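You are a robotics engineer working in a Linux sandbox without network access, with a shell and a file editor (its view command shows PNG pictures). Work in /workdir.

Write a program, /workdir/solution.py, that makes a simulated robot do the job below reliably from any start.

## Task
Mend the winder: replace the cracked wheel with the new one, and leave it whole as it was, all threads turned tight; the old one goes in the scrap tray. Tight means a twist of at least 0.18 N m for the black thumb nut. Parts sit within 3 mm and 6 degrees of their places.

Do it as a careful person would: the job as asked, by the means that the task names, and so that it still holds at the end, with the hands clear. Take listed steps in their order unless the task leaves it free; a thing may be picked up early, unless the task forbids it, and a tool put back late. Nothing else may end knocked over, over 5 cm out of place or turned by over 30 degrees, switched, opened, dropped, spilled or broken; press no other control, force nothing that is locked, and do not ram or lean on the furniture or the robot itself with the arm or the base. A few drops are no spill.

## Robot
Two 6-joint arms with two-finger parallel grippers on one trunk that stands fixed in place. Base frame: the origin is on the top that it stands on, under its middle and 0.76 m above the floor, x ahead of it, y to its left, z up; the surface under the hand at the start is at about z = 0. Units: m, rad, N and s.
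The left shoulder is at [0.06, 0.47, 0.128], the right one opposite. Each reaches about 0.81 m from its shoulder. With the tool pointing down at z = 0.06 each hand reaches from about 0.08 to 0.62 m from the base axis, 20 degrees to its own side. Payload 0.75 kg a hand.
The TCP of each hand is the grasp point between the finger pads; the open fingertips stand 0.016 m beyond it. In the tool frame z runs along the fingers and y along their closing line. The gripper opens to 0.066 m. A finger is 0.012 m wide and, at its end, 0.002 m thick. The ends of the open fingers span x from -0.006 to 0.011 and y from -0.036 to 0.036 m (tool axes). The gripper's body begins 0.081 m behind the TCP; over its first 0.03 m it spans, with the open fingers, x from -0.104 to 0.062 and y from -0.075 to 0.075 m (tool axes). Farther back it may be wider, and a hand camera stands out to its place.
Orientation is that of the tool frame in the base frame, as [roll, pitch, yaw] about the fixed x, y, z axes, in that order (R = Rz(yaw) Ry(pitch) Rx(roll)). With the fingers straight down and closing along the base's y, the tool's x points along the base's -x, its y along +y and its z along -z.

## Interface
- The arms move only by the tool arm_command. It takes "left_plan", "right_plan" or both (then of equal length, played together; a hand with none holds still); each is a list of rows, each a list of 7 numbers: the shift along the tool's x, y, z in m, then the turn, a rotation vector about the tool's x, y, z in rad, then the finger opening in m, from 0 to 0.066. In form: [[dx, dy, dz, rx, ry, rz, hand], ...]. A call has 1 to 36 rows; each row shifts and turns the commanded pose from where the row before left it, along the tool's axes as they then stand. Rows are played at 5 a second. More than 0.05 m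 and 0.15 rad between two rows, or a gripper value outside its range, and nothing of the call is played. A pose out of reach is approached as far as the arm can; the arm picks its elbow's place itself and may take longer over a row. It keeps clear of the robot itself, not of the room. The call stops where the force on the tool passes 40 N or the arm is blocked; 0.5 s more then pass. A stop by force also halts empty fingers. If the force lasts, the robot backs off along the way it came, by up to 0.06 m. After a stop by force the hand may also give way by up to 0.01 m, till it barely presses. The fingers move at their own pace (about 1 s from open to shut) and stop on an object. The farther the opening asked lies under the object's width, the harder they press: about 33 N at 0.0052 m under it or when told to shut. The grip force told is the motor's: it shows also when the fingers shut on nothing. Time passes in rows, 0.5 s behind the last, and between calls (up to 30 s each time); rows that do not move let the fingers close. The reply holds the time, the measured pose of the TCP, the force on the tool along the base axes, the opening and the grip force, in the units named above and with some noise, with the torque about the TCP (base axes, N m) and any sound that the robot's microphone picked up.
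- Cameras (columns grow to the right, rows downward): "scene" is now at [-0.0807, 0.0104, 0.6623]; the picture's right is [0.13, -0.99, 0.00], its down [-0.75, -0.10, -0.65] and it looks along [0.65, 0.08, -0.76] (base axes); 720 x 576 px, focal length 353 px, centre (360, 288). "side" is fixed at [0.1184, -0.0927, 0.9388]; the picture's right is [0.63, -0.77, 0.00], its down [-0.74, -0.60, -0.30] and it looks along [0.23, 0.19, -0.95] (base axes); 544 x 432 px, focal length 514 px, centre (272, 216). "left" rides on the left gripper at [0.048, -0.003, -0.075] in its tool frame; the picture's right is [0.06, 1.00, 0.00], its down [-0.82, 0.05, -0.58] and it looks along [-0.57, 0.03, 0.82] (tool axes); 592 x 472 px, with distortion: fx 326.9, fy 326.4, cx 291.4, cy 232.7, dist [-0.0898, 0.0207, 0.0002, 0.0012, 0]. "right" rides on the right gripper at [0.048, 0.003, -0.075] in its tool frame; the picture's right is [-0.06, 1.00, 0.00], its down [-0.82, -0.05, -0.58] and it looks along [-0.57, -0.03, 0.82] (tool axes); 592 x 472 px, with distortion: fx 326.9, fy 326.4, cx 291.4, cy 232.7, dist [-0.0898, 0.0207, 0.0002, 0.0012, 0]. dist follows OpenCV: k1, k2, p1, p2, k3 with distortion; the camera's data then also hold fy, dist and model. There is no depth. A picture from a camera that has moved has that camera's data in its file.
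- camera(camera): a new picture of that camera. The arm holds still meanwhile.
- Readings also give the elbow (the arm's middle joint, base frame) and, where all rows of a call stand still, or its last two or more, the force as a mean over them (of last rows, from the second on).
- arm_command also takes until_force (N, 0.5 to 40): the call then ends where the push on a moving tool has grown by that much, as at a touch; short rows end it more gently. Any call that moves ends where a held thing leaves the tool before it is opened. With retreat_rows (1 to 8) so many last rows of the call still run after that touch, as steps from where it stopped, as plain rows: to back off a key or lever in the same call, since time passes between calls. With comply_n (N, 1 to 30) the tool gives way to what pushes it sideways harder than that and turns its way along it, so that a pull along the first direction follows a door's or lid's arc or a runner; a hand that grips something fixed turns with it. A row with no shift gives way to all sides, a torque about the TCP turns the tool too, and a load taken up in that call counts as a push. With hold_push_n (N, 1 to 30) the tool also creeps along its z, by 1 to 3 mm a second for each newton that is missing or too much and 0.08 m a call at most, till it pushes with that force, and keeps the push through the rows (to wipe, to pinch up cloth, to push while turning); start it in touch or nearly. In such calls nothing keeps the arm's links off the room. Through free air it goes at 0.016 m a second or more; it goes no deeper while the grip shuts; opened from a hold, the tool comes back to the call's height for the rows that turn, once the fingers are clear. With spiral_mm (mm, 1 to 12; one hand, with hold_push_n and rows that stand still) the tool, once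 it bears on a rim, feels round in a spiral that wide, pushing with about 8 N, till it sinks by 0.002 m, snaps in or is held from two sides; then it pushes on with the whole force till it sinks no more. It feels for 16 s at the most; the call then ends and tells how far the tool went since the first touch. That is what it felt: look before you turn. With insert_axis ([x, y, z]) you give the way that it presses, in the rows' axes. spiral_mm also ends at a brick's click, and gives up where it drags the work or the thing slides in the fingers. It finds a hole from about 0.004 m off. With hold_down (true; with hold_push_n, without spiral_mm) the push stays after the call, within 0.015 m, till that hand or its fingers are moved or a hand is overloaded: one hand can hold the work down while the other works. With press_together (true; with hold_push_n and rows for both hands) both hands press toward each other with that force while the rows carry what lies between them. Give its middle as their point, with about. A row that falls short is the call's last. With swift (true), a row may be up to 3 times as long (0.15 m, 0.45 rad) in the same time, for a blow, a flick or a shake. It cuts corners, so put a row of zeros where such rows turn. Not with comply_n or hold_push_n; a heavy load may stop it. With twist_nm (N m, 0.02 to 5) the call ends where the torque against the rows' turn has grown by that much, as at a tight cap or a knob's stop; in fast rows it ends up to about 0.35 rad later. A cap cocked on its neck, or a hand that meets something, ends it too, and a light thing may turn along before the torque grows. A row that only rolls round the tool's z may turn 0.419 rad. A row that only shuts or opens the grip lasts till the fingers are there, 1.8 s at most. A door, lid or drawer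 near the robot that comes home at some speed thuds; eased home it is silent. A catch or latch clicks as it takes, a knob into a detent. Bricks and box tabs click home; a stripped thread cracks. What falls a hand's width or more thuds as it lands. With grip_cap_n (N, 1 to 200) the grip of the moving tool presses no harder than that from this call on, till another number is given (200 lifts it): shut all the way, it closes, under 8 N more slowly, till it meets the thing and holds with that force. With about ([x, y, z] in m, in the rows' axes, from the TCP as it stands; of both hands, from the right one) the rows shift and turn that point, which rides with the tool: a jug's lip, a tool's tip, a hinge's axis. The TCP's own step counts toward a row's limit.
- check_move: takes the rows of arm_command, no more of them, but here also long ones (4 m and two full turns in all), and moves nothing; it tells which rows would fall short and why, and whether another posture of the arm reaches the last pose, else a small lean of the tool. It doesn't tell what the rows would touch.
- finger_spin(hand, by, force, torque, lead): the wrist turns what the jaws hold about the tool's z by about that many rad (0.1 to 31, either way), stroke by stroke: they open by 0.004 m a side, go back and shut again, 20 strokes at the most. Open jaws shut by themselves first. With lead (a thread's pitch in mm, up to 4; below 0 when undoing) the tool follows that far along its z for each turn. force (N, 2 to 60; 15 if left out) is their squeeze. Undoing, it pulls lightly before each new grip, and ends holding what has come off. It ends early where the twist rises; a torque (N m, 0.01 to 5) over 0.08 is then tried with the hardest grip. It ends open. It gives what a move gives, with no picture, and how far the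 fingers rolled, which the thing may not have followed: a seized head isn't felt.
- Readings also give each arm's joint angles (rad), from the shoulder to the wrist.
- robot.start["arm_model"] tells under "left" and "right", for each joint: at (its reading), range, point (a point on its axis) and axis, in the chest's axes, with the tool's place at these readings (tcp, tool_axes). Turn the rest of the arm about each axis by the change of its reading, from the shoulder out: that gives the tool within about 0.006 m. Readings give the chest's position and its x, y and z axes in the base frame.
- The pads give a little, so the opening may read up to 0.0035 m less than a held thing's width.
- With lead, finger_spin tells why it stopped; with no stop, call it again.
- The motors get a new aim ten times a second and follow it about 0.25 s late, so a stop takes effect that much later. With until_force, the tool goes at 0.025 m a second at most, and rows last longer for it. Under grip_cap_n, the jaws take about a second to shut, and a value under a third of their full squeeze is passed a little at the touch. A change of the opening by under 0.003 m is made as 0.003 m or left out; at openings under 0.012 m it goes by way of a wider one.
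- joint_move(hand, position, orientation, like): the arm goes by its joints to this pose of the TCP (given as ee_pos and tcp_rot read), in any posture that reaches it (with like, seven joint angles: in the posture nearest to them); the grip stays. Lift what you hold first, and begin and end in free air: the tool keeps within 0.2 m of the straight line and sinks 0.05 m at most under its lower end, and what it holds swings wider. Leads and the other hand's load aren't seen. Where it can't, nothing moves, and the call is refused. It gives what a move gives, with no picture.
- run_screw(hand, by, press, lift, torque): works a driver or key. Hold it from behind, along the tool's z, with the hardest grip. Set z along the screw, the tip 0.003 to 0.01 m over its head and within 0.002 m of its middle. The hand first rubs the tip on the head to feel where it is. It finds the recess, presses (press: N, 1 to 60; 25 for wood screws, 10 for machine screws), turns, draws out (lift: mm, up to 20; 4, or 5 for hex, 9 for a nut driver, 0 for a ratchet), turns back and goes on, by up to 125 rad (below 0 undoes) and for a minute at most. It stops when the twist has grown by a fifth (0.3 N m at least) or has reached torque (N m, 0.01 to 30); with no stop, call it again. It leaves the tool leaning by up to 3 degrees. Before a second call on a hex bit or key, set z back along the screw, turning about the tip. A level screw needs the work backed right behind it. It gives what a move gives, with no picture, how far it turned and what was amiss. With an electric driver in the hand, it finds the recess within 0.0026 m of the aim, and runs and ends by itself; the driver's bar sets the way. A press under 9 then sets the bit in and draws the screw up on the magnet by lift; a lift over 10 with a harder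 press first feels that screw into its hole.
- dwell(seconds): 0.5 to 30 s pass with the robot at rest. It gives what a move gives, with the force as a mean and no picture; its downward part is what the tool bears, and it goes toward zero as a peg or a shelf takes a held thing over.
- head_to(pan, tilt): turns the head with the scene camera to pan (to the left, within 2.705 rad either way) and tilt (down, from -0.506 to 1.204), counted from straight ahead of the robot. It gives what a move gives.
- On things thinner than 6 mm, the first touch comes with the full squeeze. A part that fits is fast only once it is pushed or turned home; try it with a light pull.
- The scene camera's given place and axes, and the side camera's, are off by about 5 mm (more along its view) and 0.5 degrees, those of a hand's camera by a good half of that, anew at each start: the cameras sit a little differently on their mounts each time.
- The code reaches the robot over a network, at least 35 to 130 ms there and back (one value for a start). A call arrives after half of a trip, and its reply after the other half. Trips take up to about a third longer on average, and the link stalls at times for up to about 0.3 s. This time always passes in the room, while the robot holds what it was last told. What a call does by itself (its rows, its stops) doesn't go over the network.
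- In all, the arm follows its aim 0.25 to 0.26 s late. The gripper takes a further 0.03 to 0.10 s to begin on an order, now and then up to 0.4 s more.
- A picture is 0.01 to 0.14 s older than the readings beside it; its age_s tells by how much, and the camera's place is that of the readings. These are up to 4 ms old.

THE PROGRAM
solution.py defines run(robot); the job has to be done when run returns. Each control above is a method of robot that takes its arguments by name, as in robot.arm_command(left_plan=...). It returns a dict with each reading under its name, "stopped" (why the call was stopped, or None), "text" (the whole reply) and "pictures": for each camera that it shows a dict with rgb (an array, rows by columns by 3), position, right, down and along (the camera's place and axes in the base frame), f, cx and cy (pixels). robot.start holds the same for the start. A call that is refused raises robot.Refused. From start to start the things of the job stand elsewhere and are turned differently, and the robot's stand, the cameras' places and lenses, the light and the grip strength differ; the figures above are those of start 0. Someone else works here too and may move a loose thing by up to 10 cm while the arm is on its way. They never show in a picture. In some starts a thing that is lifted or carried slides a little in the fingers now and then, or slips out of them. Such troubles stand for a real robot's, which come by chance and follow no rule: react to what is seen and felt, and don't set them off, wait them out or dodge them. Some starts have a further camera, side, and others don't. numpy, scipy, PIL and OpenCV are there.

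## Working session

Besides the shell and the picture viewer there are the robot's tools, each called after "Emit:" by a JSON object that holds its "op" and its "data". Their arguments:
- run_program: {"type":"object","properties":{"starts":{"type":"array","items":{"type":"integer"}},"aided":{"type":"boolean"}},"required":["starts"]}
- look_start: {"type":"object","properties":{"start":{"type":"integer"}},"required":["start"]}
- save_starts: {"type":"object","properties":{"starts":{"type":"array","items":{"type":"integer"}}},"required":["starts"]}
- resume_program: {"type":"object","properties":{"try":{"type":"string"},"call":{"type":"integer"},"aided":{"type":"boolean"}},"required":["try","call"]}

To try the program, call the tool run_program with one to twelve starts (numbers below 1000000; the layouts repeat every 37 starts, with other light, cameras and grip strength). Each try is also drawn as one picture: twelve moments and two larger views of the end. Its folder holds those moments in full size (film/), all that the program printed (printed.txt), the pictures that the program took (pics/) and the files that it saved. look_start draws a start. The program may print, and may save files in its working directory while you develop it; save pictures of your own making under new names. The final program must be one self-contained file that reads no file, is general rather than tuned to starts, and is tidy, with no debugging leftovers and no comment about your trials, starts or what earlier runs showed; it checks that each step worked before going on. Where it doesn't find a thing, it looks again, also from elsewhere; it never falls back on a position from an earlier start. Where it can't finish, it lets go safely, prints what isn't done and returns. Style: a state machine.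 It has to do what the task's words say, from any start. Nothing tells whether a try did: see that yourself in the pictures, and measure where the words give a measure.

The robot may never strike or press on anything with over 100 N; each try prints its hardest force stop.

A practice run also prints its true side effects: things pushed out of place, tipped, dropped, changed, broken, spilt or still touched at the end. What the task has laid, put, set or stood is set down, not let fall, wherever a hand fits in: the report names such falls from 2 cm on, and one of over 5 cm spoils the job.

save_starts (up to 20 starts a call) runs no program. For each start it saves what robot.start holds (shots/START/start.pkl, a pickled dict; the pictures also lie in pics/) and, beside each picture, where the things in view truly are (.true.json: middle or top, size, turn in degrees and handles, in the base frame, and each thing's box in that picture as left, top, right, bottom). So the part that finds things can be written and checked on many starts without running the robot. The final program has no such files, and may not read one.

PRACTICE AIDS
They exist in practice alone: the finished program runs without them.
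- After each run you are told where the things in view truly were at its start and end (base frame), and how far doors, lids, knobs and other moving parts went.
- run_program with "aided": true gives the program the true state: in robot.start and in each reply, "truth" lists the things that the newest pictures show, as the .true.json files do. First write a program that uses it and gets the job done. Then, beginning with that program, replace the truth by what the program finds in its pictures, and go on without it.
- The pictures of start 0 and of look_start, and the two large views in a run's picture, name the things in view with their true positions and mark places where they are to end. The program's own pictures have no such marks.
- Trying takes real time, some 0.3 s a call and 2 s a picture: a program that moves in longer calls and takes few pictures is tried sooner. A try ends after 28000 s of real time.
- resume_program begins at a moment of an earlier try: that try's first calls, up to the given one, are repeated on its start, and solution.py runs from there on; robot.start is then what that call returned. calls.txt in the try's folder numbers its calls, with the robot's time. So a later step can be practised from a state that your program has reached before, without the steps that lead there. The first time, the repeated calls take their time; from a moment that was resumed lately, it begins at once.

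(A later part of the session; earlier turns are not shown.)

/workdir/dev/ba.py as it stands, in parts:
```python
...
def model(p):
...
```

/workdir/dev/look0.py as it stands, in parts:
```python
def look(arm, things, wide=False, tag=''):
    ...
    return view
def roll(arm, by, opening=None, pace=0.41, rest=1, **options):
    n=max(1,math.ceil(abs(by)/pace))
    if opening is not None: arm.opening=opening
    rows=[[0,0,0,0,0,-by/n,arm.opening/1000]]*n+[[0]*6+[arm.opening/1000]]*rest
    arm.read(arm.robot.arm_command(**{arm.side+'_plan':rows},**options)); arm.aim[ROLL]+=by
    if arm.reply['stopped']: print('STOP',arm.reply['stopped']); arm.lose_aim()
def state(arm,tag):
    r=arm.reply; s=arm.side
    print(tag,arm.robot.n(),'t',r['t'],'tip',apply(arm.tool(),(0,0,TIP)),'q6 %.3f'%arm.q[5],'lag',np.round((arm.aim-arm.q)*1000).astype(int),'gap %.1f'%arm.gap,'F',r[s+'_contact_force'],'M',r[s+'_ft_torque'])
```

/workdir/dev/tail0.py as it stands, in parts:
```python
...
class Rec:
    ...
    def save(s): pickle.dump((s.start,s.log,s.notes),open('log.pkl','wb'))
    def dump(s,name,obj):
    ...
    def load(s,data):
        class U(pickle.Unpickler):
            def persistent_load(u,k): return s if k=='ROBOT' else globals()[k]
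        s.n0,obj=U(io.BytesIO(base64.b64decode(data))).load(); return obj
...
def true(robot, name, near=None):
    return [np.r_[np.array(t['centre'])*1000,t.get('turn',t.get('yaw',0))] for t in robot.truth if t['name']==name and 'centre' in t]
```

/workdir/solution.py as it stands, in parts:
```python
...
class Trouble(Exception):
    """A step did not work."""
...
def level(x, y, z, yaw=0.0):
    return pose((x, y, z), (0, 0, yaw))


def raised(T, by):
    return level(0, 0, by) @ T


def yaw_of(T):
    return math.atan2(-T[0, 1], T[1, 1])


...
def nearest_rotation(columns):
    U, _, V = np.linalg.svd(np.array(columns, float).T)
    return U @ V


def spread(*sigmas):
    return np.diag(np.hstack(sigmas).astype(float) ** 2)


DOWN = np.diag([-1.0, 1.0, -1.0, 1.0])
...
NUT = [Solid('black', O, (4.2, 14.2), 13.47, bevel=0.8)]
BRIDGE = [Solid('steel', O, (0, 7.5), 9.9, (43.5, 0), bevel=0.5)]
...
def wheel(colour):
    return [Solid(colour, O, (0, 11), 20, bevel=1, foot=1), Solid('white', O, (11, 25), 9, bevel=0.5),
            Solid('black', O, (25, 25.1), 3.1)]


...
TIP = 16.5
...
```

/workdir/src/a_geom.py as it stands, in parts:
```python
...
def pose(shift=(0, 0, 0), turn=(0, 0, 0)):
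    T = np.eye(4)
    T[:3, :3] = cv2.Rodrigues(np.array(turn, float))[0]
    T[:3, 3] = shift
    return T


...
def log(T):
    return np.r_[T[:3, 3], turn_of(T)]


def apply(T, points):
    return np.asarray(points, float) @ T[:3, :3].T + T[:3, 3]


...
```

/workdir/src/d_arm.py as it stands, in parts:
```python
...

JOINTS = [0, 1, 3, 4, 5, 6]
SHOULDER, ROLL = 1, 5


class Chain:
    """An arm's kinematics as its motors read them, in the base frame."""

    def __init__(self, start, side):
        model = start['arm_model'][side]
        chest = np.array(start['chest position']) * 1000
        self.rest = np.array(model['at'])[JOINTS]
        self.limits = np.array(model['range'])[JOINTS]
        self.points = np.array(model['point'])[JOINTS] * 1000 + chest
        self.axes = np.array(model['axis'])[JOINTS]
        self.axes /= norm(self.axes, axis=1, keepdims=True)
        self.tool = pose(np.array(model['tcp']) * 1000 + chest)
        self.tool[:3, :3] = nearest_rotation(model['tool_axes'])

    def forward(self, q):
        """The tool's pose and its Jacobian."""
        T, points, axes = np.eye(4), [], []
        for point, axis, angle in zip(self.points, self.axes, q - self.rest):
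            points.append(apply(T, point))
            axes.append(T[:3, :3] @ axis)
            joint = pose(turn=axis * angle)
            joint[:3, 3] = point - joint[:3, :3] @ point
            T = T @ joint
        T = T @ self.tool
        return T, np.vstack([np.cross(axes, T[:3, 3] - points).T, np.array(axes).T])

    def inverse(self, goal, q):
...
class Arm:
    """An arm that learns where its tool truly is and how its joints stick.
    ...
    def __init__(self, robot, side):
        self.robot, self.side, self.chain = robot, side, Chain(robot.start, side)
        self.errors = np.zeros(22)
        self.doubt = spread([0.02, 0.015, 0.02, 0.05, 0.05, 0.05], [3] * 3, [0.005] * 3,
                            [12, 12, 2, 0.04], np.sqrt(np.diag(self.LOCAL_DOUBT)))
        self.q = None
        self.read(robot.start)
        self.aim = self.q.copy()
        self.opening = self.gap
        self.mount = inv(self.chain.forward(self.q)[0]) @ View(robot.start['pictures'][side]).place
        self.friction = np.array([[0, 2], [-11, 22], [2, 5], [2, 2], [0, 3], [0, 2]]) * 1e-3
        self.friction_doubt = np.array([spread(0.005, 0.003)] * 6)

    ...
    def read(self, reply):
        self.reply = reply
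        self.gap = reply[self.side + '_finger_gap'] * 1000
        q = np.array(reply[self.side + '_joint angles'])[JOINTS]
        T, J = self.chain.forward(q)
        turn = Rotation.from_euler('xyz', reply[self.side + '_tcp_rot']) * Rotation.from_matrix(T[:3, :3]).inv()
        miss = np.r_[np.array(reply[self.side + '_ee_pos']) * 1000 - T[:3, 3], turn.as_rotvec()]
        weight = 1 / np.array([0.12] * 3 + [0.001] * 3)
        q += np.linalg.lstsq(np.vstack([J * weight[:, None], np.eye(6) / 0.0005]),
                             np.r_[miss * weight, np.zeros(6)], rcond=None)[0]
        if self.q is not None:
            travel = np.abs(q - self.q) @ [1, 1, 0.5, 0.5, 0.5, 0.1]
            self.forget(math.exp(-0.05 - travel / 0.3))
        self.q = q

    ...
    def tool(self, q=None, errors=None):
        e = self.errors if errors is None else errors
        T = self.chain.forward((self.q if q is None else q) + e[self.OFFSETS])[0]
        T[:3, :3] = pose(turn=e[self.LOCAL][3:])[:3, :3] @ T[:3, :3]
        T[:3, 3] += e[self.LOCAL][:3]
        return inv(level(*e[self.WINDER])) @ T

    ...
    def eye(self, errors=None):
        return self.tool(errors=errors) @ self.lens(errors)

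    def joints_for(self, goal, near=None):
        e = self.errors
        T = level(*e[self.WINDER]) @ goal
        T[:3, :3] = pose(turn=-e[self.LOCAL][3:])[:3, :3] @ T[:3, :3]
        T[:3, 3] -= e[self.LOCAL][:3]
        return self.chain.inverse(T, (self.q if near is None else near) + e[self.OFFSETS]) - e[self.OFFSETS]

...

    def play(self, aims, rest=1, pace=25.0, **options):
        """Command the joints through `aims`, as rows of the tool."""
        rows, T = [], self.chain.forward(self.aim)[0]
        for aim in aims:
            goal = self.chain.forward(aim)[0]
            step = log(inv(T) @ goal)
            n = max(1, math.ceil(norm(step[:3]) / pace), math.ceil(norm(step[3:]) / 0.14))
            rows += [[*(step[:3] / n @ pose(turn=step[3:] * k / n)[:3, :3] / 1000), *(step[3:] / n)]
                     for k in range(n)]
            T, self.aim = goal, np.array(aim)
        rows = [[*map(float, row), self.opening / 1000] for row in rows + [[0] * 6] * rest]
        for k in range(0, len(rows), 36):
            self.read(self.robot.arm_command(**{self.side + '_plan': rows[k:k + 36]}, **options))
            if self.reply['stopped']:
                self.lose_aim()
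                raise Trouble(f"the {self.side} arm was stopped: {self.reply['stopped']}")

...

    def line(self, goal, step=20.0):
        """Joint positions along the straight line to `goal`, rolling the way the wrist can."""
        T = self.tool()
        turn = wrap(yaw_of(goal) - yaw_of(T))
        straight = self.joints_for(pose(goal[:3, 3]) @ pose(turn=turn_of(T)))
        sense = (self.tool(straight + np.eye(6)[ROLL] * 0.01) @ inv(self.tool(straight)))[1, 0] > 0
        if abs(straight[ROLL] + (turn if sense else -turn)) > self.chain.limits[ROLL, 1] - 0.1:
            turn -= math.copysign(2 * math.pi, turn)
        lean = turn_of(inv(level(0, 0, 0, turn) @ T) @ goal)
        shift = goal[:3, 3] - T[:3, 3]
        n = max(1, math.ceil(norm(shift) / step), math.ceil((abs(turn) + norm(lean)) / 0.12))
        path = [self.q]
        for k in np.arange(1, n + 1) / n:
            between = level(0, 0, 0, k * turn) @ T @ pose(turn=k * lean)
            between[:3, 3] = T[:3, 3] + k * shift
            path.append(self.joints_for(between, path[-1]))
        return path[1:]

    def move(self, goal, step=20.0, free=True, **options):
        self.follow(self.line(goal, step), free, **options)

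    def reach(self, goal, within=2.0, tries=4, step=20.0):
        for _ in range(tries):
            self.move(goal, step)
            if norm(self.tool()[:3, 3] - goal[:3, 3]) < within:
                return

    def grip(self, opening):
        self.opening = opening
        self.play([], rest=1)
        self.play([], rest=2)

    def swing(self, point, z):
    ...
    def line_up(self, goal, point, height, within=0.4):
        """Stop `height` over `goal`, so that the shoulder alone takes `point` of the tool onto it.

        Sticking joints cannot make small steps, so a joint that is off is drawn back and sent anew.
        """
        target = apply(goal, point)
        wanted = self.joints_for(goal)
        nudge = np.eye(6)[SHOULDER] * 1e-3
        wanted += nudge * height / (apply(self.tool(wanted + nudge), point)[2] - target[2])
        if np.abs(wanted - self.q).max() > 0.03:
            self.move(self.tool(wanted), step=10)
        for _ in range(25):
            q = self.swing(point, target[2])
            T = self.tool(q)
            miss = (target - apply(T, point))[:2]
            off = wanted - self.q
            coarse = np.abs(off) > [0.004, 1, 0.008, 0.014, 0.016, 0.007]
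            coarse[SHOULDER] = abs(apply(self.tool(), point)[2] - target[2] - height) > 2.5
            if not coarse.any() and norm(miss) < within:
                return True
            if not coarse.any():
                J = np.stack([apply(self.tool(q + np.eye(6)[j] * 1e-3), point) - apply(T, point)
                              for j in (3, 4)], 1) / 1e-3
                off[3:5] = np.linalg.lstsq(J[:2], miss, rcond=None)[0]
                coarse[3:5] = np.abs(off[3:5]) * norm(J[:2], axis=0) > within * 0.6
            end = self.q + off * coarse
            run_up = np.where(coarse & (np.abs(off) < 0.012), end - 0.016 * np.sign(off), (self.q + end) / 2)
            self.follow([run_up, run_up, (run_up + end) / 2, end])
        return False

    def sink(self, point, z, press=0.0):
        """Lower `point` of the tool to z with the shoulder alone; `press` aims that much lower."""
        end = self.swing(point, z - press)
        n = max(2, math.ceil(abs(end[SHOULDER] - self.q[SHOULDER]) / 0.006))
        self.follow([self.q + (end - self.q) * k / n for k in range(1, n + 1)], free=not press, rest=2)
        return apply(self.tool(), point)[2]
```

```bash
cd /workdir; cut -c1-200 runs/008_start0/printed.txt
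```

```text
from       t   6.2 p [348.76   1.39 160.15] lag [ 1.1 12.8 -5.9  4.8 -4.1  3.3] tau [ 0.41 -2.15 -3.36  0.16 -3.01  0.01]
arrive     t   8.7 p [349.5   -0.09 129.15] lag [ -2.4 -33.6   5.4   2.5  -7.    1.5] tau [-0.06  1.28  3.66 -0.06  3.41  0.02]
dwell1     t  10.3 p [349.56  -0.01 129.3 ] lag [ -2.3 -32.4   3.6   2.6  -5.6   1.5] tau [-0.07  1.29  3.73 -0.1   3.5  -0.06]
dwell2     t  12.8 p [349.38   0.06 129.81] lag [ -2.5 -30.6   2.    2.7  -5.    1.5] tau [-0.06  1.04  3.19 -0.06  3.01 -0.03]
dwell5     t  18.4 p [349.56   0.2  131.44] lag [ -2.1 -27.4   1.6   2.7  -4.8   1.6] tau [-0.    0.25  1.87 -0.03  1.99  0.01]
dwell10    t  29.0 p [349.68   0.19 133.88] lag [ -2.2 -22.3   0.4   3.5  -3.3   1.6] tau [-0.02  0.13  1.37 -0.06  1.51  0.  ]
roll0.05   t  30.0 p [349.75   0.1  134.2 ] lag [ -2.2 -22.2   1.2   3.3  -3.4   7.4] tau [-0.21 -0.84  0.07 -0.08  0.62  0.01]
roll-0.05  t  31.0 p [349.78  -0.22 134.41] lag [ -2.2 -21.2   0.    2.6  -1.   -5.4] tau [ 0.19  1.59  3.41  0.11  2.91 -0.01]
roll0.4    t  32.0 p [349.9   -0.51 134.34] lag [ -2.3 -20.5  -1.5   2.6   2.1   1.5] tau [0.07 1.33 3.3  0.04 2.94 0.01]
roll-0.4   t  33.0 p [349.62  -0.1  134.4 ] lag [ -2.2 -20.2  -1.7   2.5  -0.4  -4.2] tau [-0.   -0.91 -0.05  0.03  0.59 -0.03]
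roll2      t  34.7 p [350.2   -0.45 136.29] lag [ -1.8 -19.8   3.8   2.9  -0.9   4.2] tau [-0.14  1.44  2.56 -0.11  2.01  0.05]
roll-2     t  36.5 p [350.16  -0.52 136.3 ] lag [ -1.8 -19.5   3.3   2.6  -1.3  -2.6] tau [-0.35  0.47  1.32 -0.04  1.26  0.  ]
roll-3     t  38.9 p [350.32  -0.4  138.72] lag [ -1.7 -19.2  10.8   3.8  -6.6  -2.5] tau [-0.21  1.08  2.57 -0.03  2.27 -0.04]
roll3      t  41.3 p [351.16  -0.5  135.57] lag [ -0.6 -18.   -2.    3.6   5.7   4.3] tau [ 0.31  1.63  3.09  0.12  2.49 -0.01]
roll-3     t  43.7 p [351.07  -0.46 139.76] lag [ -1.1 -18.   12.    5.3  -5.3  -7.5] tau [0.23 1.3  2.61 0.1  2.18 0.01]
roll3      t  46.1 p [350.5   -0.61 139.94] lag [ -0.7 -17.7  12.2   0.6  -7.2   4.9] tau [ 0.62  0.42  0.59  0.25  0.36 -0.  ]
grip       t  48.5 p [351.01  -0.37 139.96] lag [ -0.8 -17.8  12.3   3.6  -7.   -0.3] tau [ 0.07 -0.99 -1.   -0.03 -0.49 -0.04]
grip       t  50.9 p [350.72  -0.06 141.06] lag [ -0.9 -17.5  15.6   3.5 -11.7  -0.3] tau [ 0.07 -1.91 -2.46 -0.02 -1.63 -0.  ]
from       t  52.5 p [350.63  -1.89  98.98] lag [ 0.1  5.6 14.7  0.6 -5.6 -3.8] tau [-0.29  1.29  1.04 -0.16  0.29 -0.02]
arrive     t  54.9 p [349.71  -1.37 130.98] lag [-5.2  7.2  1.   6.2 -2.5 -7.4] tau [-0.6  -1.52 -3.38 -0.26 -2.95 -0.04]
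dwell1     t  56.5 p [350.08  -1.39 131.06] lag [-4.6  6.4  2.7  5.9 -2.9 -7.3] tau [-0.1  -1.9  -3.46 -0.01 -2.81 -0.  ]
dwell2     t  59.1 p [350.37  -1.55 131.24] lag [-4.2  5.8  4.4  5.8 -2.9 -7.2] tau [-0.15 -1.46 -2.86 -0.09 -2.4  -0.02]
dwell5     t  64.7 p [350.66  -1.5  130.8 ] lag [-3.9  4.   6.3  6.2 -3.9 -7.2] tau [-0.05 -0.62 -1.59 -0.03 -1.46 -0.02]
dwell10    t  75.2 p [350.6   -1.46 129.61] lag [-3.9  2.   6.1  6.2 -4.1 -7.2] tau [-0.05 -0.24 -0.92 -0.02 -0.92 -0.03]
roll0.05   t  76.2 p [350.03  -1.32 129.69] lag [-2.9  1.1  8.1  1.1 -7.9  5.5] tau [-0.37 -1.51 -3.   -0.09 -2.54  0.05]
roll-0.05  t  77.2 p [350.09  -1.3  129.69] lag [-2.7  1.   8.1  1.2 -7.8 -2.4] tau [-0.37 -0.4  -1.26 -0.15 -1.27 -0.01]
roll0.4    t  78.2 p [350.46  -1.21 129.67] lag [-2.6  0.3  9.4  2.4 -8.2  6.4] tau [-0.16 -1.38 -2.42 -0.09 -1.98  0.04]
roll-0.4   t  79.2 p [350.51  -1.28 129.68] lag [-2.5  0.3  9.5  2.4 -8.  -5.4] tau [-0.23 -0.62 -1.28 -0.04 -1.11 -0.04]
roll2      t  81.0 p [350.95  -1.66 129.82] lag [-2.3 -0.5 11.4  2.5 -5.9  1.3] tau [0.12 2.   2.   0.01 1.03 0.01]
roll-2     t  82.8 p [350.36  -1.49 128.84] lag [-2.5 -1.3  9.6  1.2 -7.6 -4.4] tau [-0.02 -0.57 -2.12 -0.02 -2.09 -0.  ]
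roll-3     t  85.2 p [350.98  -1.12 128.18] lag [-2.2 -1.5  7.8  4.5 -5.1 -2.4] tau [ 0.16 -0.74 -1.93  0.03 -1.76 -0.04]
roll3      t  87.6 p [351.    -1.03 129.24] lag [-1.6 -1.6 11.6  2.5 -9.5  2.6] tau [0.22 1.3  1.19 0.02 0.5  0.03]
roll-3     t  90.0 p [351.73  -1.7  128.09] lag [-1.5 -2.8 10.   4.5 -2.5 -2.3] tau [-0.34 -0.12 -0.74 -0.1  -0.75 -0.02]
roll3      t  92.4 p [351.17  -1.16 127.93] lag [-1.2 -3.1 10.   1.9 -7.2  2.5] tau [ 0.38 -1.04 -2.02  0.11 -1.68  0.05]
grip       t  94.9 p [351.39  -1.35 127.93] lag [-1.1 -4.3 12.1  2.  -7.6  1.7] tau [ 0.02 -1.03 -1.86  0.01 -1.48 -0.02]
grip       t  98.3 p [351.19  -1.42 127.99] lag [-1.1 -4.2 12.1  0.8 -7.8  1.5] tau [-0.09 -0.56 -0.79  0.03 -0.55  0.02]
arrive     t 101.9 p [350.92   0.1  128.03] lag [  2.9 -54.1  49.4  -0.8 -30.4  -2.6] tau [ 0.68  1.84  4.    0.17  3.54 -0.04]
shaken     t 107.7 p [348.93  -0.63 124.74] lag [ -2.4 -18.5  -1.8   2.5   3.1  -1.7] tau [-0.17  1.3   3.19 -0.1   2.89  0.  ]
arrive     t 111.2 p [349.8    0.38 128.83] lag [-4.3  7.  -2.3  5.9  0.9 -6.7] tau [ 0.1  -2.61 -4.02  0.02 -2.94 -0.02]
shaken     t 117.0 p [351.45   0.04 135.79] lag [  1.4 -16.9  32.4   4.4 -21.6  -0.5] tau [0.34 0.69 1.04 0.17 0.74 0.  ]
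arrive     t 120.2 p [348.84   1.29 127.17] lag [  1.6 -30.7  -4.4   0.1   6.3   2.9] tau [ 0.04  1.1   3.76 -0.04  3.57  0.02]
shaken     t 126.0 p [350.43  -0.01 130.96] lag [  0.4 -14.6  11.9   2.7  -7.1  -0.8] tau [-0.44  0.6   1.22 -0.08  1.    0.03]
arrive     t 129.4 p [348.97   0.59 127.78] lag [ 1.6  0.2  0.5  0.4 -1.7  4.3] tau [ 0.35 -2.11 -3.52  0.2  -2.7   0.02]
shaken     t 135.2 p [350.25  -0.37 130.62] lag [ -0.3 -19.2  19.3   2.9 -12.3  -1.7] tau [ 0.18  0.29  0.73  0.15  0.67 -0.  ]
```

```bash
cd /workdir; cat > dev/an5.py <<'E'
import sys,pickle,glob
exec(''.join(open(f).read() for f in sorted(glob.glob('src/[a-d]_*.py'))))
np.set_printoptions(precision=1, suppress=True, linewidth=220)
start,lg,notes=pickle.load(open(sys.argv[1]+'/log.pkl','rb'))
class R: pass
R.start=start
L=Arm(R,'left'); T=L.chain.forward(L.q)[0]; aim=L.q.copy()
for i,(n,k,r) in enumerate(lg):
    if 'left_ee_pos' not in r: continue
    rows=k.get('left_plan',[])
    for row in rows: T=T@pose(np.array(row[:3])*1000,row[3:6])
    q0=L.q.copy(); a0=aim.copy(); L.read(r)
    if r['stopped']: T=L.chain.forward(L.q)[0]
    aim=L.chain.inverse(T,L.q)
    M=L.chain.forward(L.q)[0]
    w=lambda X: apply(X,(0,0,-200))-np.array([60,470,128])
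    print(i+1,n[:5],len(rows),'t',r['t'],'q',np.round(L.q[1:3]*1000),'daim',(aim-a0)[[1,2,4]]*1000,'dq',(L.q-q0)[[1,2,4]]*1000,'lag',(aim-L.q)*1000,'rad %.1f %.1f'%(norm(w(T)),norm(w(T))-norm(w(M))),r['left_contact_force'])
E
python dev/an5.py runs/008_start0 | tail -32; sed -n 1,3p runs/008_start0/calls.txt; python - <<'E'
import pickle
start,lg,notes=pickle.load(open('/workdir/runs/008_start0/log.pkl','rb'))
for i in (41,42,43): print(lg[i][2]['text'][:60].replace('\n',' '), [l for l in lg[i][2]['text'].split('\n') if not l.startswith(('left_','right_','chest','head','t:'))])
E
```

```text
22 arm_c 5 t 52.5 q [780. 792.] daim [  35.3  117.3 -108.8] dq [  12.1  118.1 -115. ] lag [ 0.1  5.6 14.7  0.6 -5.6 -3.8] rad 577.9 -1.3 [0.7, -2.2, 2.5]
23 arm_c 9 t 54.9 q [784. 679.] daim [   4.9 -126.8  111.6] dq [   3.4 -113.1  108.5] lag [-5.2  7.2  1.   6.2 -2.5 -7.4] rad 588.3 -0.1 [-9.1, 12.6, -3.1]
24 dwell 0 t 56.5 q [785. 677.] daim [ 0. -0.  0.] dq [ 0.8 -1.8  0.4] lag [-4.6  6.4  2.7  5.9 -2.9 -7.3] rad 588.3 -0.2 [-7.0, 11.6, -2.8]
25 dwell 0 t 59.1 q [785. 676.] daim [-0.  0. -0.] dq [ 0.6 -1.6 -0. ] lag [-4.2  5.8  4.4  5.8 -2.9 -7.2] rad 588.3 -0.3 [-6.2, 10.0, -2.2]
26 dwell 0 t 64.7 q [787. 674.] daim [ 0. -0.  0.] dq [ 1.8 -1.9  1.1] lag [-3.9  4.   6.3  6.2 -3.9 -7.2] rad 588.3 -0.5 [-3.0, 5.0, -0.5]
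27 dwell 0 t 75.2 q [789. 674.] daim [ 0. -0.  0.] dq [2.  0.2 0.2] lag [-3.9  2.   6.1  6.2 -4.1 -7.2] rad 588.3 -0.4 [-2.4, 4.1, -0.5]
28 arm_c 2 t 76.2 q [790. 672.] daim [-0.   0.  -0.1] dq [ 0.9 -2.   3.8] lag [-2.9  1.   8.1  1.2 -8.   5.5] rad 588.3 -0.6 [-7.5, 11.1, -3.0]
29 arm_c 2 t 77.2 q [790. 672.] daim [ 0.  -0.   0.1] dq [ 0.  -0.  -0.1] lag [-2.7  1.   8.1  1.2 -7.8 -2.4] rad 588.3 -0.6 [-3.7, 4.7, -0.6]
30 arm_c 2 t 78.2 q [791. 671.] daim [-0.2  0.4 -0.5] dq [ 0.7 -1.3  0.4] lag [-2.6  0.1  9.8  2.6 -8.7  6.4] rad 588.3 -0.7 [-5.5, 8.5, -2.6]
31 arm_c 2 t 79.2 q [791. 670.] daim [ 0.2 -0.4  0.5] dq [ 0.1 -0.1 -0.2] lag [-2.5  0.3  9.5  2.4 -8.  -5.4] rad 588.3 -0.7 [-3.4, 4.6, -1.2]
32 arm_c 6 t 81.0 q [792. 669.] daim [-0.4  0.7 -1.5] dq [ 0.7 -1.8 -2.1] lag [-2.1 -0.9 12.1  1.9 -7.4  1.4] rad 588.3 -0.9 [3.3, -4.9, 3.9]
33 arm_c 6 t 82.8 q [792. 670.] daim [ 0.4 -0.7  1.5] dq [0.8 1.8 1.7] lag [-2.5 -1.3  9.6  1.2 -7.6 -4.4] rad 588.3 -0.7 [-5.9, 9.5, -1.3]
34 arm_c 9 t 85.2 q [793. 672.] daim [ 0.3 -0.5 -0.5] dq [ 0.2  1.8 -2.5] lag [-1.9 -1.3  7.3  3.  -5.6 -2.3] rad 588.3 -0.5 [-4.8, 8.2, -1.6]
35 arm_c 9 t 87.6 q [793. 668.] daim [-0.3  0.5  0.5] dq [ 0.1 -3.8  4.4] lag [-1.6 -1.6 11.6  2.5 -9.5  2.6] rad 588.3 -0.8 [2.2, -2.7, 2.7]
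36 arm_c 9 t 90.0 q [794. 670.] daim [ 0.3 -0.5 -0.5] dq [ 1.2  1.6 -7.1] lag [-1.3 -2.6  9.5  3.  -3.  -2.2] rad 588.3 -0.7 [-2.8, 3.3, -0.4]
37 arm_c 9 t 92.4 q [794. 670.] daim [-0.3  0.5  0.5] dq [ 0.3 -0.   4.7] lag [-1.2 -3.1 10.   1.9 -7.2  2.5] rad 588.3 -0.7 [-4.1, 8.1, -2.1]
38 arm_c 1 t 93.9 q [795. 669.] daim [-0.  0. -0.] dq [ 0.5 -1.4  0.4] lag [-1.1 -3.6 11.4  2.  -7.6  1.7] rad 588.3 -0.8 [-5.3, 7.5, -1.7]
39 arm_c 2 t 94.9 q [795. 668.] daim [-0.  0. -0.] dq [ 0.7 -0.7 -0. ] lag [-1.1 -4.3 12.1  2.  -7.6  1.7] rad 588.3 -0.9 [-4.7, 6.9, -2.2]
40 arm_c 1 t 97.3 q [795. 668.] daim [-0.  0. -0.] dq [0.  0.1 0.1] lag [-1.1 -4.3 12.1  0.8 -7.8  1.5] rad 588.3 -0.9 [-1.6, 1.6, -1.3]
41 arm_c 2 t 98.3 q [795. 668.] daim [-0.  0. -0.] dq [-0.1 -0.   0. ] lag [-1.1 -4.2 12.1  0.8 -7.8  1.5] rad 588.3 -0.9 [-1.5, 2.4, -0.9]
42 arm_c 3 t 99.7 q [843. 468.] daim [  43.6 -180.6  140.6] dq [  47.6 -200.2  153.2] lag [  1.8  -8.2  31.7  -0.3 -20.3   0.2] rad 599.0 -1.4 [-7.5, 13.9, -3.9]
43 arm_c 8 t 101.9 q [799. 660.] daim [ -89.5  210.3 -149.7] dq [ -43.5  192.5 -139.6] lag [  2.9 -54.2  49.5  -0.8 -30.4  -2.6] rad 586.1 -3.6 [10.7, -15.1, 3.6]
44 arm_c 26 t 107.7 q [790. 688.] daim [ 26.8 -23.8  12.5] dq [ -8.9  27.5 -21.1] lag [ -2.4 -18.5  -1.8   2.5   3.1  -1.7] rad 587.9 0.1 [7.5, -12.8, 2.4]
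45 arm_c 3 t 109.0 q [757. 838.] daim [ -47.4  157.4 -132.5] dq [ -32.9  150.7 -125.9] lag [ -4.4 -33.    5.    5.6  -3.5  -6. ] rad 574.5 -0.5 [8.2, -15.0, 1.2]
46 arm_c 8 t 111.2 q [776. 700.] daim [  58.8 -145.6  121.8] dq [  18.8 -138.3  117.4] lag [-4.3  7.  -2.3  5.9  0.9 -6.7] rad 587.0 0.2 [-8.1, 13.4, -5.1]
47 arm_c 26 t 117.0 q [789. 654.] daim [-11.4 -11.8  10.7] dq [ 12.5 -46.5  33.3] lag [  1.4 -16.9  32.4   4.4 -21.6  -0.5] rad 587.9 -2.3 [2.9, -3.5, 1.6]
48 arm_c 3 t 118.2 q [841. 473.] daim [  59.3 -182.7  136.7] dq [  52.5 -180.1  127.7] lag [  2.9 -10.2  29.7   2.8 -12.6  -2.6] rad 598.9 -1.3 [-8.5, 14.3, -5.0]
49 arm_c 7 t 120.2 q [770. 716.] daim [ -91.5  208.9 -150. ] dq [ -70.9  243.  -168.8] lag [  1.6 -30.7  -4.4   0.1   6.3   2.9] rad 585.9 0.3 [9.8, -15.7, 2.2]
50 arm_c 26 t 126.0 q [787. 674.] daim [ 32.3 -26.2  13.2] dq [ 16.1 -42.5  26.6] lag [  0.4 -14.6  11.9   2.7  -7.1  -0.8] rad 587.9 -0.9 [2.4, -5.3, 1.4]
51 arm_c 3 t 127.2 q [779. 800.] daim [ -34.2  122.  -108.8] dq [  -7.7  125.8 -108.9] lag [  3.1 -41.1   8.1   3.6  -7.   -1.2] rad 577.8 -0.7 [8.3, -14.9, 1.6]
52 arm_c 8 t 129.4 q [781. 696.] daim [  43.2 -111.7  102.3] dq [   1.8 -104.2   96.9] lag [ 1.6  0.2  0.5  0.5 -1.7  4.3] rad 587.1 -0.0 [-6.9, 12.5, -4.1]
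53 arm_c 26 t 135.2 q [791. 667.] daim [ -8.9 -10.3   6.5] dq [ 10.5 -29.   17.1] lag [ -0.3 -19.2  19.3   2.9 -12.3  -1.7] rad 587.9 -1.4 [2.1, -2.8, 0.6]
1 3.6 s arm_command
2 6.2 s arm_command
3 8.7 s arm_command
t: 99.7 left_ee_pos: [0.3511, -0.0006, 0.1606] left_tcp_rot: ["left joints allow a turn about the tool's z of: [4.014, -1.92]"]
t: 101.9 left_ee_pos: [0.3509, 0.0001, 0.128] left_tcp_rot:  ["left joints allow a turn about the tool's z of: [4.014, -1.92]"]
t: 107.7 left_ee_pos: [0.3488, -0.0007, 0.1248] left_tcp_rot ["left joints allow a turn about the tool's z of: [4.014, -1.92]"]
```

```bash
cd /workdir; cp -r src dev/src_v1; python - <<'E'
s=open('src/d_arm.py').read()
s=s.replace('''JOINTS = [0, 1, 3, 4, 5, 6]
SHOULDER, ROLL = 1, 5
''','''JOINTS = [0, 1, 3, 4, 5, 6]
SHOULDER, ELBOW, ROLL = 1, 2, 5
# Joints are counted so that the elbow only draws the wrist toward the shoulder.
MIX = np.eye(6)
MIX[1, 2], MIX[4, 2] = 0.47, 0.53
UNMIX = inv(MIX)
''')
s=s.replace("zip(self.points, self.axes, q - self.rest)","zip(self.points, self.axes, UNMIX @ q - self.rest)")
s=s.replace("np.array(axes).T])\n","np.array(axes).T]) @ UNMIX\n")
s=s.replace("""        self.q = None
""","""        self.doubt[self.OFFSETS, self.OFFSETS] = MIX @ self.doubt[self.OFFSETS, self.OFFSETS] @ MIX.T
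        self.q = None
""")
s=s.replace("q = np.array(reply[self.side + '_joint angles'])[JOINTS]","q = MIX @ np.array(reply[self.side + '_joint angles'])[JOINTS]")
s=s.replace("np.eye(6) / 0.0005]","UNMIX / 0.0005]")
s=s.replace("[[0, 2], [-11, 22], [2, 5], [2, 2], [0, 3], [0, 2]]","[[0, 2], [-11, 19], [8, 4], [2, 2], [0, 2], [0, 2]]")
a=s.index("    def play("); b=s.index("    def line(")
s=s[:a]+'''    def rows_to(self, aim):
        """Rows that take the command straight to the joints `aim`."""
        step = log(inv(self.chain.forward(self.aim)[0]) @ self.chain.forward(aim)[0])
        n = max(1, math.ceil(norm(step[:3]) / 25), math.ceil(norm(step[3:]) / 0.14))
        self.aim = np.array(aim)
        return [self.row(step[:3] / n @ pose(turn=step[3:] * k / n)[:3, :3], step[3:] / n) for k in range(n)]

    def rows_rolling(self, to, pace=0.41):
        by = to - self.aim[ROLL]
        n = max(1, math.ceil(abs(by) / pace))
        self.aim[ROLL] = to
        return [self.row(turn=(0, 0, self.chain.roll_sense * by / n))] * n

    def row(self, shift=(0, 0, 0), turn=(0, 0, 0)):
        return [*(float(v) / 1000 for v in shift), *map(float, turn), self.opening / 1000]

    def rows_still(self, count=1, opening=None):
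        if opening is not None:
            self.opening = opening
        return [self.row()] * count

    def play(self, rows, **options):
        for k in range(0, len(rows), 36):
            self.read(self.robot.arm_command(**{self.side + '_plan': rows[k:k + 36]}, **options))
            if self.reply['stopped']:
                self.lose_aim()
                raise Trouble(f"the {self.side} arm was stopped: {self.reply['stopped']}")

    def lose_aim(self):
        """After a call that moved the command in its own way."""
        self.aim = self.q.copy()
        self.friction_doubt[:, 0, 0] += 0.005 ** 2

    def follow(self, path, free=True, relax=True, **options):
        """Lead the joints along `path`, each ahead by its friction; in free air, learn that friction."""
        rows, way, before = [], np.zeros(6), self.q
        for q in path:
            moving = np.abs(q - before) > 3e-4
            way = np.where(moving, np.sign(q - before), way)
            before = np.where(moving, q, before)
            rows += self.rows_to(q + self.friction[:, 0] + way * self.friction[:, 1])
        lead = self.aim
        start = self.q if len(path) < 2 else np.where(np.abs(path[-1] - path[-2]) > 0.004, path[-2], self.q)
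        rows += self.rows_still(2)
        if relax:
            rows += self.rows_to(path[-1] + self.friction[:, 0])
        self.play(rows, **options)
        for j, noise in enumerate((0.0015, 0.002, 0.015, 0.0015, 0.0025, 0.0015)):
            P = self.friction_doubt[j]
            P += spread(0.0005 + 0.005 * min(0.3, abs(path[-1][j] - start[j])), 0.0004)
            if free and way[j]:
                h = np.array([1, way[j]])
                surprise = lead[j] - self.q[j] - h @ self.friction[j]
                if (self.q[j] - start[j]) * way[j] > 0.002 or surprise * way[j] > 0:
                    gain = P @ h / (h @ P @ h + noise ** 2)
                    self.friction[j] += gain * surprise
                    P -= np.outer(gain, h @ P)

'''+s[b:]
s=s.replace('''        self.opening = opening
        self.play([], rest=1)
        self.play([], rest=2)
''','''        self.play(self.rows_still(3, opening))
''')
s=s.replace("""        self.tool[:3, :3] = nearest_rotation(model['tool_axes'])
""","""        self.tool[:3, :3] = nearest_rotation(model['tool_axes'])
        self.roll_sense = float(np.sign(self.axes[ROLL] @ self.tool[:3, 2]))
""")
s=s.replace("coarse = np.abs(off) > [0.004, 1, 0.008, 0.014, 0.016, 0.007]","coarse = np.abs(off) > [0.004, 1, 0.025, 0.014, 0.016, 0.007]")
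s=s.replace("free=not press, rest=2)","free=not press, relax=not press)")
open('src/d_arm.py','w').write(s)
s=open('dev/look0.py').read()
a=s.index('def roll('); b=s.index('def state(')
s=s[:a]+s[b:]
open('dev/look0.py','w').write(s)
E
cat > dev/e7.py <<'E'
tip=(0,0,TIP)
def over(L,goal,things,height=14):
    L.reach(raised(goal,height+4)); look(L,things)
    n=L.robot.n(); ok=L.line_up(goal,tip,height); print('line_up',ok,L.robot.n()-n,L.friction.T.ravel()*1000); look(L,things)
def unscrew(L,x,things):
    R=L.robot; foot=60
    for i in range(25):
        want=L.joints_for(level(x,0,foot+4.5+TIP,yaw_of(L.tool()))@DOWN); want[ROLL]=L.q[ROLL]
        L.play(L.rows_to(want+L.friction[:,0])+L.rows_still(1,34)+L.rows_rolling(-2.8)); state(L,'back')
        z0=apply(L.tool(),tip)[2]
        if z0<61.5: raise Trouble('low')
        pull=L.q+L.friction[:,0]; pull[ROLL]=L.aim[ROLL]; pull[SHOULDER]+=L.friction[SHOULDER,1]+0.012
        L.play(L.rows_still(2,0)+L.rows_to(pull)+L.rows_rolling(2.8)+L.rows_still(2)); state(L,'turn')
        rise=apply(L.tool(),tip)[2]-z0
        foot+=0.89
        if i%3==2 or rise>3: look(L,things); print([t for t in true(R,'black thumb nut')])
        if rise>3: return
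def run(robot):
    R=Rec(robot)
    try:
        L=Arm(R,'left'); B=Arm(R,'right')
        W=true(R,'bobbin winder')[0]
        for a in (L,B): a.errors[12:14]=W[:2]
        B.move(level(220-W[0],-360-W[1],220)@DOWN)
        things=[(NUT,level(41,0,60)),(NUT,level(-41,0,60)),(BRIDGE,level(0,0,52)),(wheel('brown'),level(0,0,26))]
        L.move(level(-10,10,170)@DOWN); look(L,things,True)
        L.move(level(0,0,135,-1.5)@DOWN); look(L,things,True)
        L.move(level(20,0,125)@DOWN); look(L,things)
        L.grip(36)
        goal=level(41,0,64.5+TIP)@DOWN
        over(L,goal,things)
        print('sink',L.sink(tip,64.5)); look(L,things)
        R.dump('at_nut',(L,B,things))
        unscrew(L,41,things)
        R.dump('off',(L,B,things))
        L.move(raised(L.tool(),15),step=5); look(L,things)
        L.move(level(41,0,115)@DOWN); look(L,things)
        R.dump('up',(L,B,things))
    finally: R.save()
E
cat src/[a-d]_*.py dev/tail0.py dev/look0.py dev/e7.py > solution.py
```

```text
(no output)
```

Emit:
{"op": "run_program", "data": {"starts": [0], "aided": true}}

```text
start 0: the program ran to its end; ended at 259 s after 80 calls; force stops 0; side effects: none; picture: runs/009_start0/film.png
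truly, at the start (base frame, m): crank wheel middle [0.315, 0.061, 0.047], turned -90.0 degrees; winder spindle middle [0.315, -0.033, 0.046], turned -90.0 degrees; teal bobbin middle [0.315, -0.033, 0.056], turned -90.0 degrees; teal cotton reel middle [0.315, -0.088, 0.046], turned -90.0 degrees; new wheel middle [0.295, -0.185, 0.022], turned -90.0 degrees; steel bridge middle [0.315, 0.0, 0.056], turned -90.0 degrees; black thumb nut middle [0.274, 0.0, 0.067], turned -90.0 degrees; black thumb nut middle [0.356, 0.0, 0.067], turned -90.0 degrees; cracked wheel middle [0.315, 0.0, 0.039], turned -90.0 degrees; scrap tray top [0.32, 0.195, 0.013], turned -90.0 degrees; scrap tray middle [0.32, 0.195, 0.02], turned -90.0 degrees; bobbin winder middle [0.315, 0.0, 0.042], turned -90.0 degrees; beige work board middle [0.34, 0.0, 0.012], turned -90.0 degrees; leaflet middle [0.63, -0.071, 0.133], turned -103.0 degrees; wrist strap middle [0.276, -0.43, 0.002]; charging cable plug middle [0.325, -0.448, 0.003], turned -54.0 degrees
truly, at the end (base frame, m): crank wheel middle [0.316, 0.059, 0.047], turned -90.0 degrees; winder spindle middle [0.316, -0.035, 0.046], turned -90.0 degrees; teal bobbin middle [0.316, -0.035, 0.056], turned -90.0 degrees; teal cotton reel middle [0.316, -0.09, 0.046], turned -90.0 degrees; new wheel middle [0.295, -0.186, 0.022], turned -90.0 degrees; steel bridge middle [0.316, -0.002, 0.056], turned -90.0 degrees; black thumb nut middle [0.275, -0.002, 0.067], turned -90.0 degrees; black thumb nut middle [0.357, -0.002, 0.073], turned -67.0 degrees; cracked wheel middle [0.316, -0.002, 0.039], turned -90.0 degrees; scrap tray top [0.32, 0.194, 0.013], turned -90.0 degrees; bobbin winder middle [0.316, -0.002, 0.042], turned -90.0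 degrees; beige work board middle [0.34, -0.001, 0.012], turned -90.0 degrees; scrap tray middle [0.32, 0.194, 0.02], turned -90.0 degrees; wrist strap middle [0.276, -0.43, 0.002]; charging cable plug middle [0.325, -0.448, 0.003], turned -54.0 degrees; leaflet middle [0.63, -0.071, 0.133], turned -103.0 degrees
-9.1, 12.7, 2.8] M [-0.11, -0.17, -0.01]
 pic 60 share 0.94 173 jump [-0.85  0.41  0.08] tool [41.11 -0.33 88.45] tilt [ 0.34 -0.8 ]
[array([275.,  -1.,  67., -90.]), array([357.,  -2.,  73., -79.])]
back 61 t 193.1 tip [41.37  0.55 71.63] q6 -2.782 lag [ -1 -30   7   4  -2 -18] gap 33.7 F [-1.4, 1.8, -3.3] M [-0.16, -0.07, 0.03]
turn 62 t 198.1 tip [41.49 -0.76 71.91] q6 2.798 lag [-2 20 12  2  1  2] gap 24.8 F [-4.5, 6.9, 5.7] M [-0.23, -0.12, -0.02]
back 63 t 202.3 tip [40.54  0.6  72.69] q6 -2.789 lag [ -1 -30   8   1  -2 -11] gap 33.8 F [0.9, -1.9, -3.5] M [-0.06, 0.01, -0.03]
turn 64 t 207.3 tip [41.26 -0.1  72.95] q6 2.801 lag [-1 20 10  2  1 -1] gap 25.2 F [-0.7, 2.5, 8.8] M [-0.07, -0.02, 0.0]
back 65 t 211.5 tip [41.33  0.13 72.36] q6 -2.786 lag [  0 -32   3   3   4 -14] gap 34.2 F [9.6, -15.2, 2.0] M [0.12, 0.13, 0.01]
turn 66 t 216.3 tip [41.65 -0.3  73.1 ] q6 2.798 lag [-1 20 23  3 -5  2] gap 25.6 F [-6.4, 10.3, 6.4] M [-0.14, -0.01, -0.04]
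 pic 67 share 0.93 173 jump [-0.9   0.55 -0.04] tool [41.05  0.23 89.65] tilt [ 0.29 -0.92]
[array([275.,  -1.,  67., -90.]), array([357.,  -2.,  73., 164.])]
back 68 t 220.7 tip [41.74 -0.08 73.91] q6 -2.786 lag [ -1 -31   6   4   1 -14] gap 33.5 F [9.6, -15.4, 1.6] M [0.14, 0.13, 0.02]
turn 69 t 225.5 tip [41.69 -1.11 74.04] q6 2.794 lag [-2 19 27  3 -5  6] gap 25.7 F [-10.2, 13.4, 4.0] M [-0.16, -0.14, -0.02]
back 70 t 229.8 tip [41.02  0.35 74.02] q6 -2.784 lag [ -1 -33   9   5   0 -16] gap 33.7 F [1.8, -0.8, -3.2] M [-0.16, -0.07, -0.01]
turn 71 t 234.6 tip [41.31 -0.19 74.28] q6 2.796 lag [-1 20 12  3 -1  4] gap 25.9 F [-7.3, 12.4, 3.8] M [-0.12, -0.15, -0.02]
back 72 t 238.8 tip [40.86 -0.13 76.61] q6 -2.786 lag [ -2 -30   9   3   1 -14] gap 33.8 F [7.6, -12.2, 1.4] M [0.08, 0.01, -0.01]
turn 73 t 243.6 tip [41.71 -0.45 76.88] q6 2.803 lag [ 0 20 15  3 -1 -3] gap 25.7 F [-1.5, 4.3, 8.7] M [-0.07, 0.02, -0.06]
 pic 74 share 0.95 178 jump [-0.8   0.62  0.1 ] tool [41.04  0.   93.29] tilt [ 0.19 -0.74]
[array([275.,  -1.,  67., -90.]), array([357.,  -2.,  73.,  50.])]
back 75 t 247.9 tip [42.05 -1.5  82.78] q6 -2.782 lag [ -2 -21  14   4   3 -18] gap 33.7 F [7.3, -11.7, 2.6] M [0.12, 0.06, 0.01]
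turn 76 t 252.7 tip [42.45 -1.39 79.68] q6 2.800 lag [-1 14 16  3 -3  0] gap 0.0 F [3.1, -6.0, 14.5] M [0.15, 0.17, -0.04]
 pic 78 share 0.93 124 jump [-0.33  0.35 -0.25] tool [ 42.28  -0.63 111.77] tilt [-0.   -0.51]
 pic 80 share 0.94 315 jump [-0.02  0.42 -0.29] tool [ 41.96  -0.32 115.16] tilt [-0.14 -0.16]
```

```bash
cd /workdir; cut -c1-170 runs/009_start0/printed.txt | head -40
```

```text
 pic 3 share 0.82 304 jump [ 2.24 -6.   -0.77] tool [-12.74   5.81 171.46] tilt [-1.82  0.91]
 pic 5 share 0.91 266 jump [ 0.18 -0.55 -0.04] tool [ -0.91   0.01 136.3 ] tilt [ 0.68 -0.02]
 pic 7 share 0.98 371 jump [0.67 0.07 0.07] tool [ 18.79  -0.75 121.77] tilt [0.13 0.27]
 pic 11 share 0.94 286 jump [0.65 0.65 0.37] tool [40.17  1.87 97.27] tilt [-0.02  0.09]
line_up True 4 [ -1.1  -16.16   4.05   2.48  -1.11  -3.07   2.82  20.78   5.48   1.34   2.38   4.16]
 pic 16 share 0.93 280 jump [ 0.55 -0.17 -0.03] tool [41.15 -0.8  96.2 ] tilt [-1.33 -0.88]
sink 68.82312008040074
 pic 18 share 0.95 241 jump [ 0.15 -0.07  0.13] tool [40.01 -0.18 85.19] tilt [-0.32 -0.04]
back 19 t 32.8 tip [42.14 -0.95 70.34] q6 -2.789 lag [ -2  -4   8   5   1 -11] gap 33.0 F [-5.7, 8.7, -2.5] M [-0.09, -0.05, 0.02]
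turn 20 t 37.4 tip [41.74 -1.35 70.6 ] q6 2.796 lag [-2 20 15  2 -5  4] gap 25.9 F [0.2, 0.7, 12.8] M [0.24, 0.15, -0.05]
back 21 t 41.4 tip [41.55 -1.16 67.31] q6 -2.782 lag [ -2 -11   7   4   3 -18] gap 33.8 F [5.5, -8.6, 2.1] M [0.15, 0.05, 0.0]
turn 22 t 46.0 tip [41.86 -0.87 67.12] q6 2.798 lag [-2 19 12  5 -4  2] gap 25.9 F [-7.1, 13.5, 3.1] M [-0.09, -0.12, -0.09]
back 23 t 50.0 tip [41.06 -0.86 67.04] q6 -2.791 lag [ -2 -14  13   4  -1  -9] gap 33.8 F [-4.7, 7.6, -2.2] M [-0.11, -0.11, -0.03]
turn 24 t 54.6 tip [41.81 -0.64 67.81] q6 2.796 lag [-1 21 16  4 -5  4] gap 25.6 F [-2.8, 5.4, 9.8] M [0.16, 0.04, -0.07]
 pic 25 share 0.93 171 jump [-0.52  0.68  0.52] tool [41.02 -0.33 83.8 ] tilt [-0.42 -0.3 ]
[array([274.,   0.,  67., -90.]), array([356.,   0.,  70., 148.])]
back 26 t 58.9 tip [40.91 -0.88 66.23] q6 -2.791 lag [ -2 -17   8   3   0  -9] gap 33.5 F [2.3, -3.4, 0.4] M [0.11, 0.09, 0.03]
turn 27 t 63.5 tip [41.69 -0.87 67.09] q6 2.800 lag [ 0 21 11  3 -2  0] gap 24.8 F [1.0, 0.3, 12.8] M [0.23, 0.23, -0.06]
back 28 t 67.5 tip [40.9  -0.36 63.97] q6 -2.789 lag [ -1 -22   7   2   1 -11] gap 33.8 F [3.8, -5.1, -0.7] M [0.0, 0.08, -0.01]
turn 29 t 72.1 tip [41.4  0.4 64.9] q6 2.794 lag [ 0 22 -2  2 -1  6] gap 24.8 F [3.1, -4.3, 16.8] M [0.25, 0.17, -0.04]
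back 30 t 76.1 tip [41.78 -0.68 69.01] q6 -2.786 lag [  0 -15  11   1   1 -14] gap 34.7 F [5.8, -9.4, 1.9] M [0.09, 0.14, 0.05]
turn 31 t 80.7 tip [41.5  -0.63 68.2 ] q6 2.798 lag [-2 18 18  3 -7  2] gap 24.8 F [-7.1, 10.8, 3.9] M [-0.06, -0.19, -0.05]
 pic 32 share 0.93 172 jump [-0.46  0.48  0.47] tool [40.99 -0.37 84.24] tilt [-0.08 -0.39]
[array([274.,  -1.,  67., -90.]), array([356.,  -1.,  72.,  28.])]
back 33 t 84.8 tip [40.7  -0.69 65.85] q6 -2.787 lag [ -3 -22   6   3   1 -13] gap 33.8 F [4.9, -10.5, 1.8] M [0.13, 0.11, 0.0]
turn 34 t 89.3 tip [41.4  -0.14 66.45] q6 2.791 lag [ 0 21 11  3 -4  9] gap 25.1 F [3.5, -4.4, 15.6] M [0.21, 0.14, -0.07]
back 35 t 93.3 tip [41.59  0.37 64.44] q6 -2.784 lag [  0 -26   6   3   2 -16] gap 34.1 F [7.5, -12.4, 1.0] M [0.12, 0.11, -0.01]
turn 36 t 98.1 tip [41.47 -0.42 63.84] q6 2.798 lag [-2 18 22  1 -4  2] gap 25.4 F [1.4, -2.4, 12.6] M [0.12, 0.07, -0.06]
back 37 t 102.3 tip [41.37  0.31 65.13] q6 -2.789 lag [  0 -27  13   3  -1 -11] gap 34.4 F [5.9, -9.4, -0.8] M [0.15, 0.08, 0.0]
turn 38 t 107.1 tip [41.44 -0.79 65.4 ] q6 2.793 lag [-2 20 14  3  0  7] gap 25.6 F [-4.0, 5.4, 7.3] M [-0.11, -0.11, -0.06]
 pic 39 share 0.9 167 jump [-0.54  0.44  0.27] tool [40.99 -0.53 81.63] tilt [ 0.11 -0.65]
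[array([274.,  -1.,  67., -90.]), array([356.,  -1.,  73., -88.])]
back 40 t 111.4 tip [41.21 -0.82 64.87] q6 -2.789 lag [ -2 -28   7   3   4 -11] gap 33.5 F [6.9, -10.4, 0.7] M [0.09, 0.07, 0.03]
turn 41 t 116.2 tip [41.48 -1.15 64.99] q6 2.794 lag [-1 19 20  2 -5  6] gap 25.7 F [1.3, -2.8, 15.7] M [0.15, 0.1, -0.04]
back 42 t 120.4 tip [41.1   0.16 64.07] q6 -2.786 lag [  0 -31  11   2   1 -14] gap 33.7 F [3.9, -6.4, -1.5] M [-0.05, 0.01, 0.0]
turn 43 t 125.2 tip [41.48 -0.19 64.57] q6 2.800 lag [-1 19 26  3 -6  0] gap 25.9 F [-11.2, 15.1, 4.6] M [-0.24, -0.05, -0.05]
back 44 t 129.4 tip [41.23  0.53 65.78] q6 -2.782 lag [  0 -30  13   2  -1 -18] gap 33.8 F [-0.3, 0.2, -2.6] M [-0.09, 0.01, 0.0]
turn 45 t 134.2 tip [41.66 -0.62 66.07] q6 2.798 lag [-2 20 13  2  1  2] gap 25.9 F [2.5, -4.4, 12.3] M [0.05, 0.02, -0.03]
 pic 46 share 0.89 164 jump [-0.62  0.6   0.23] tool [41.07 -0.33 82.35] tilt [ 0.24 -0.74]
[array([275.,  -1.,  67., -90.]), array([357.,  -2.,  73., 157.])]
```

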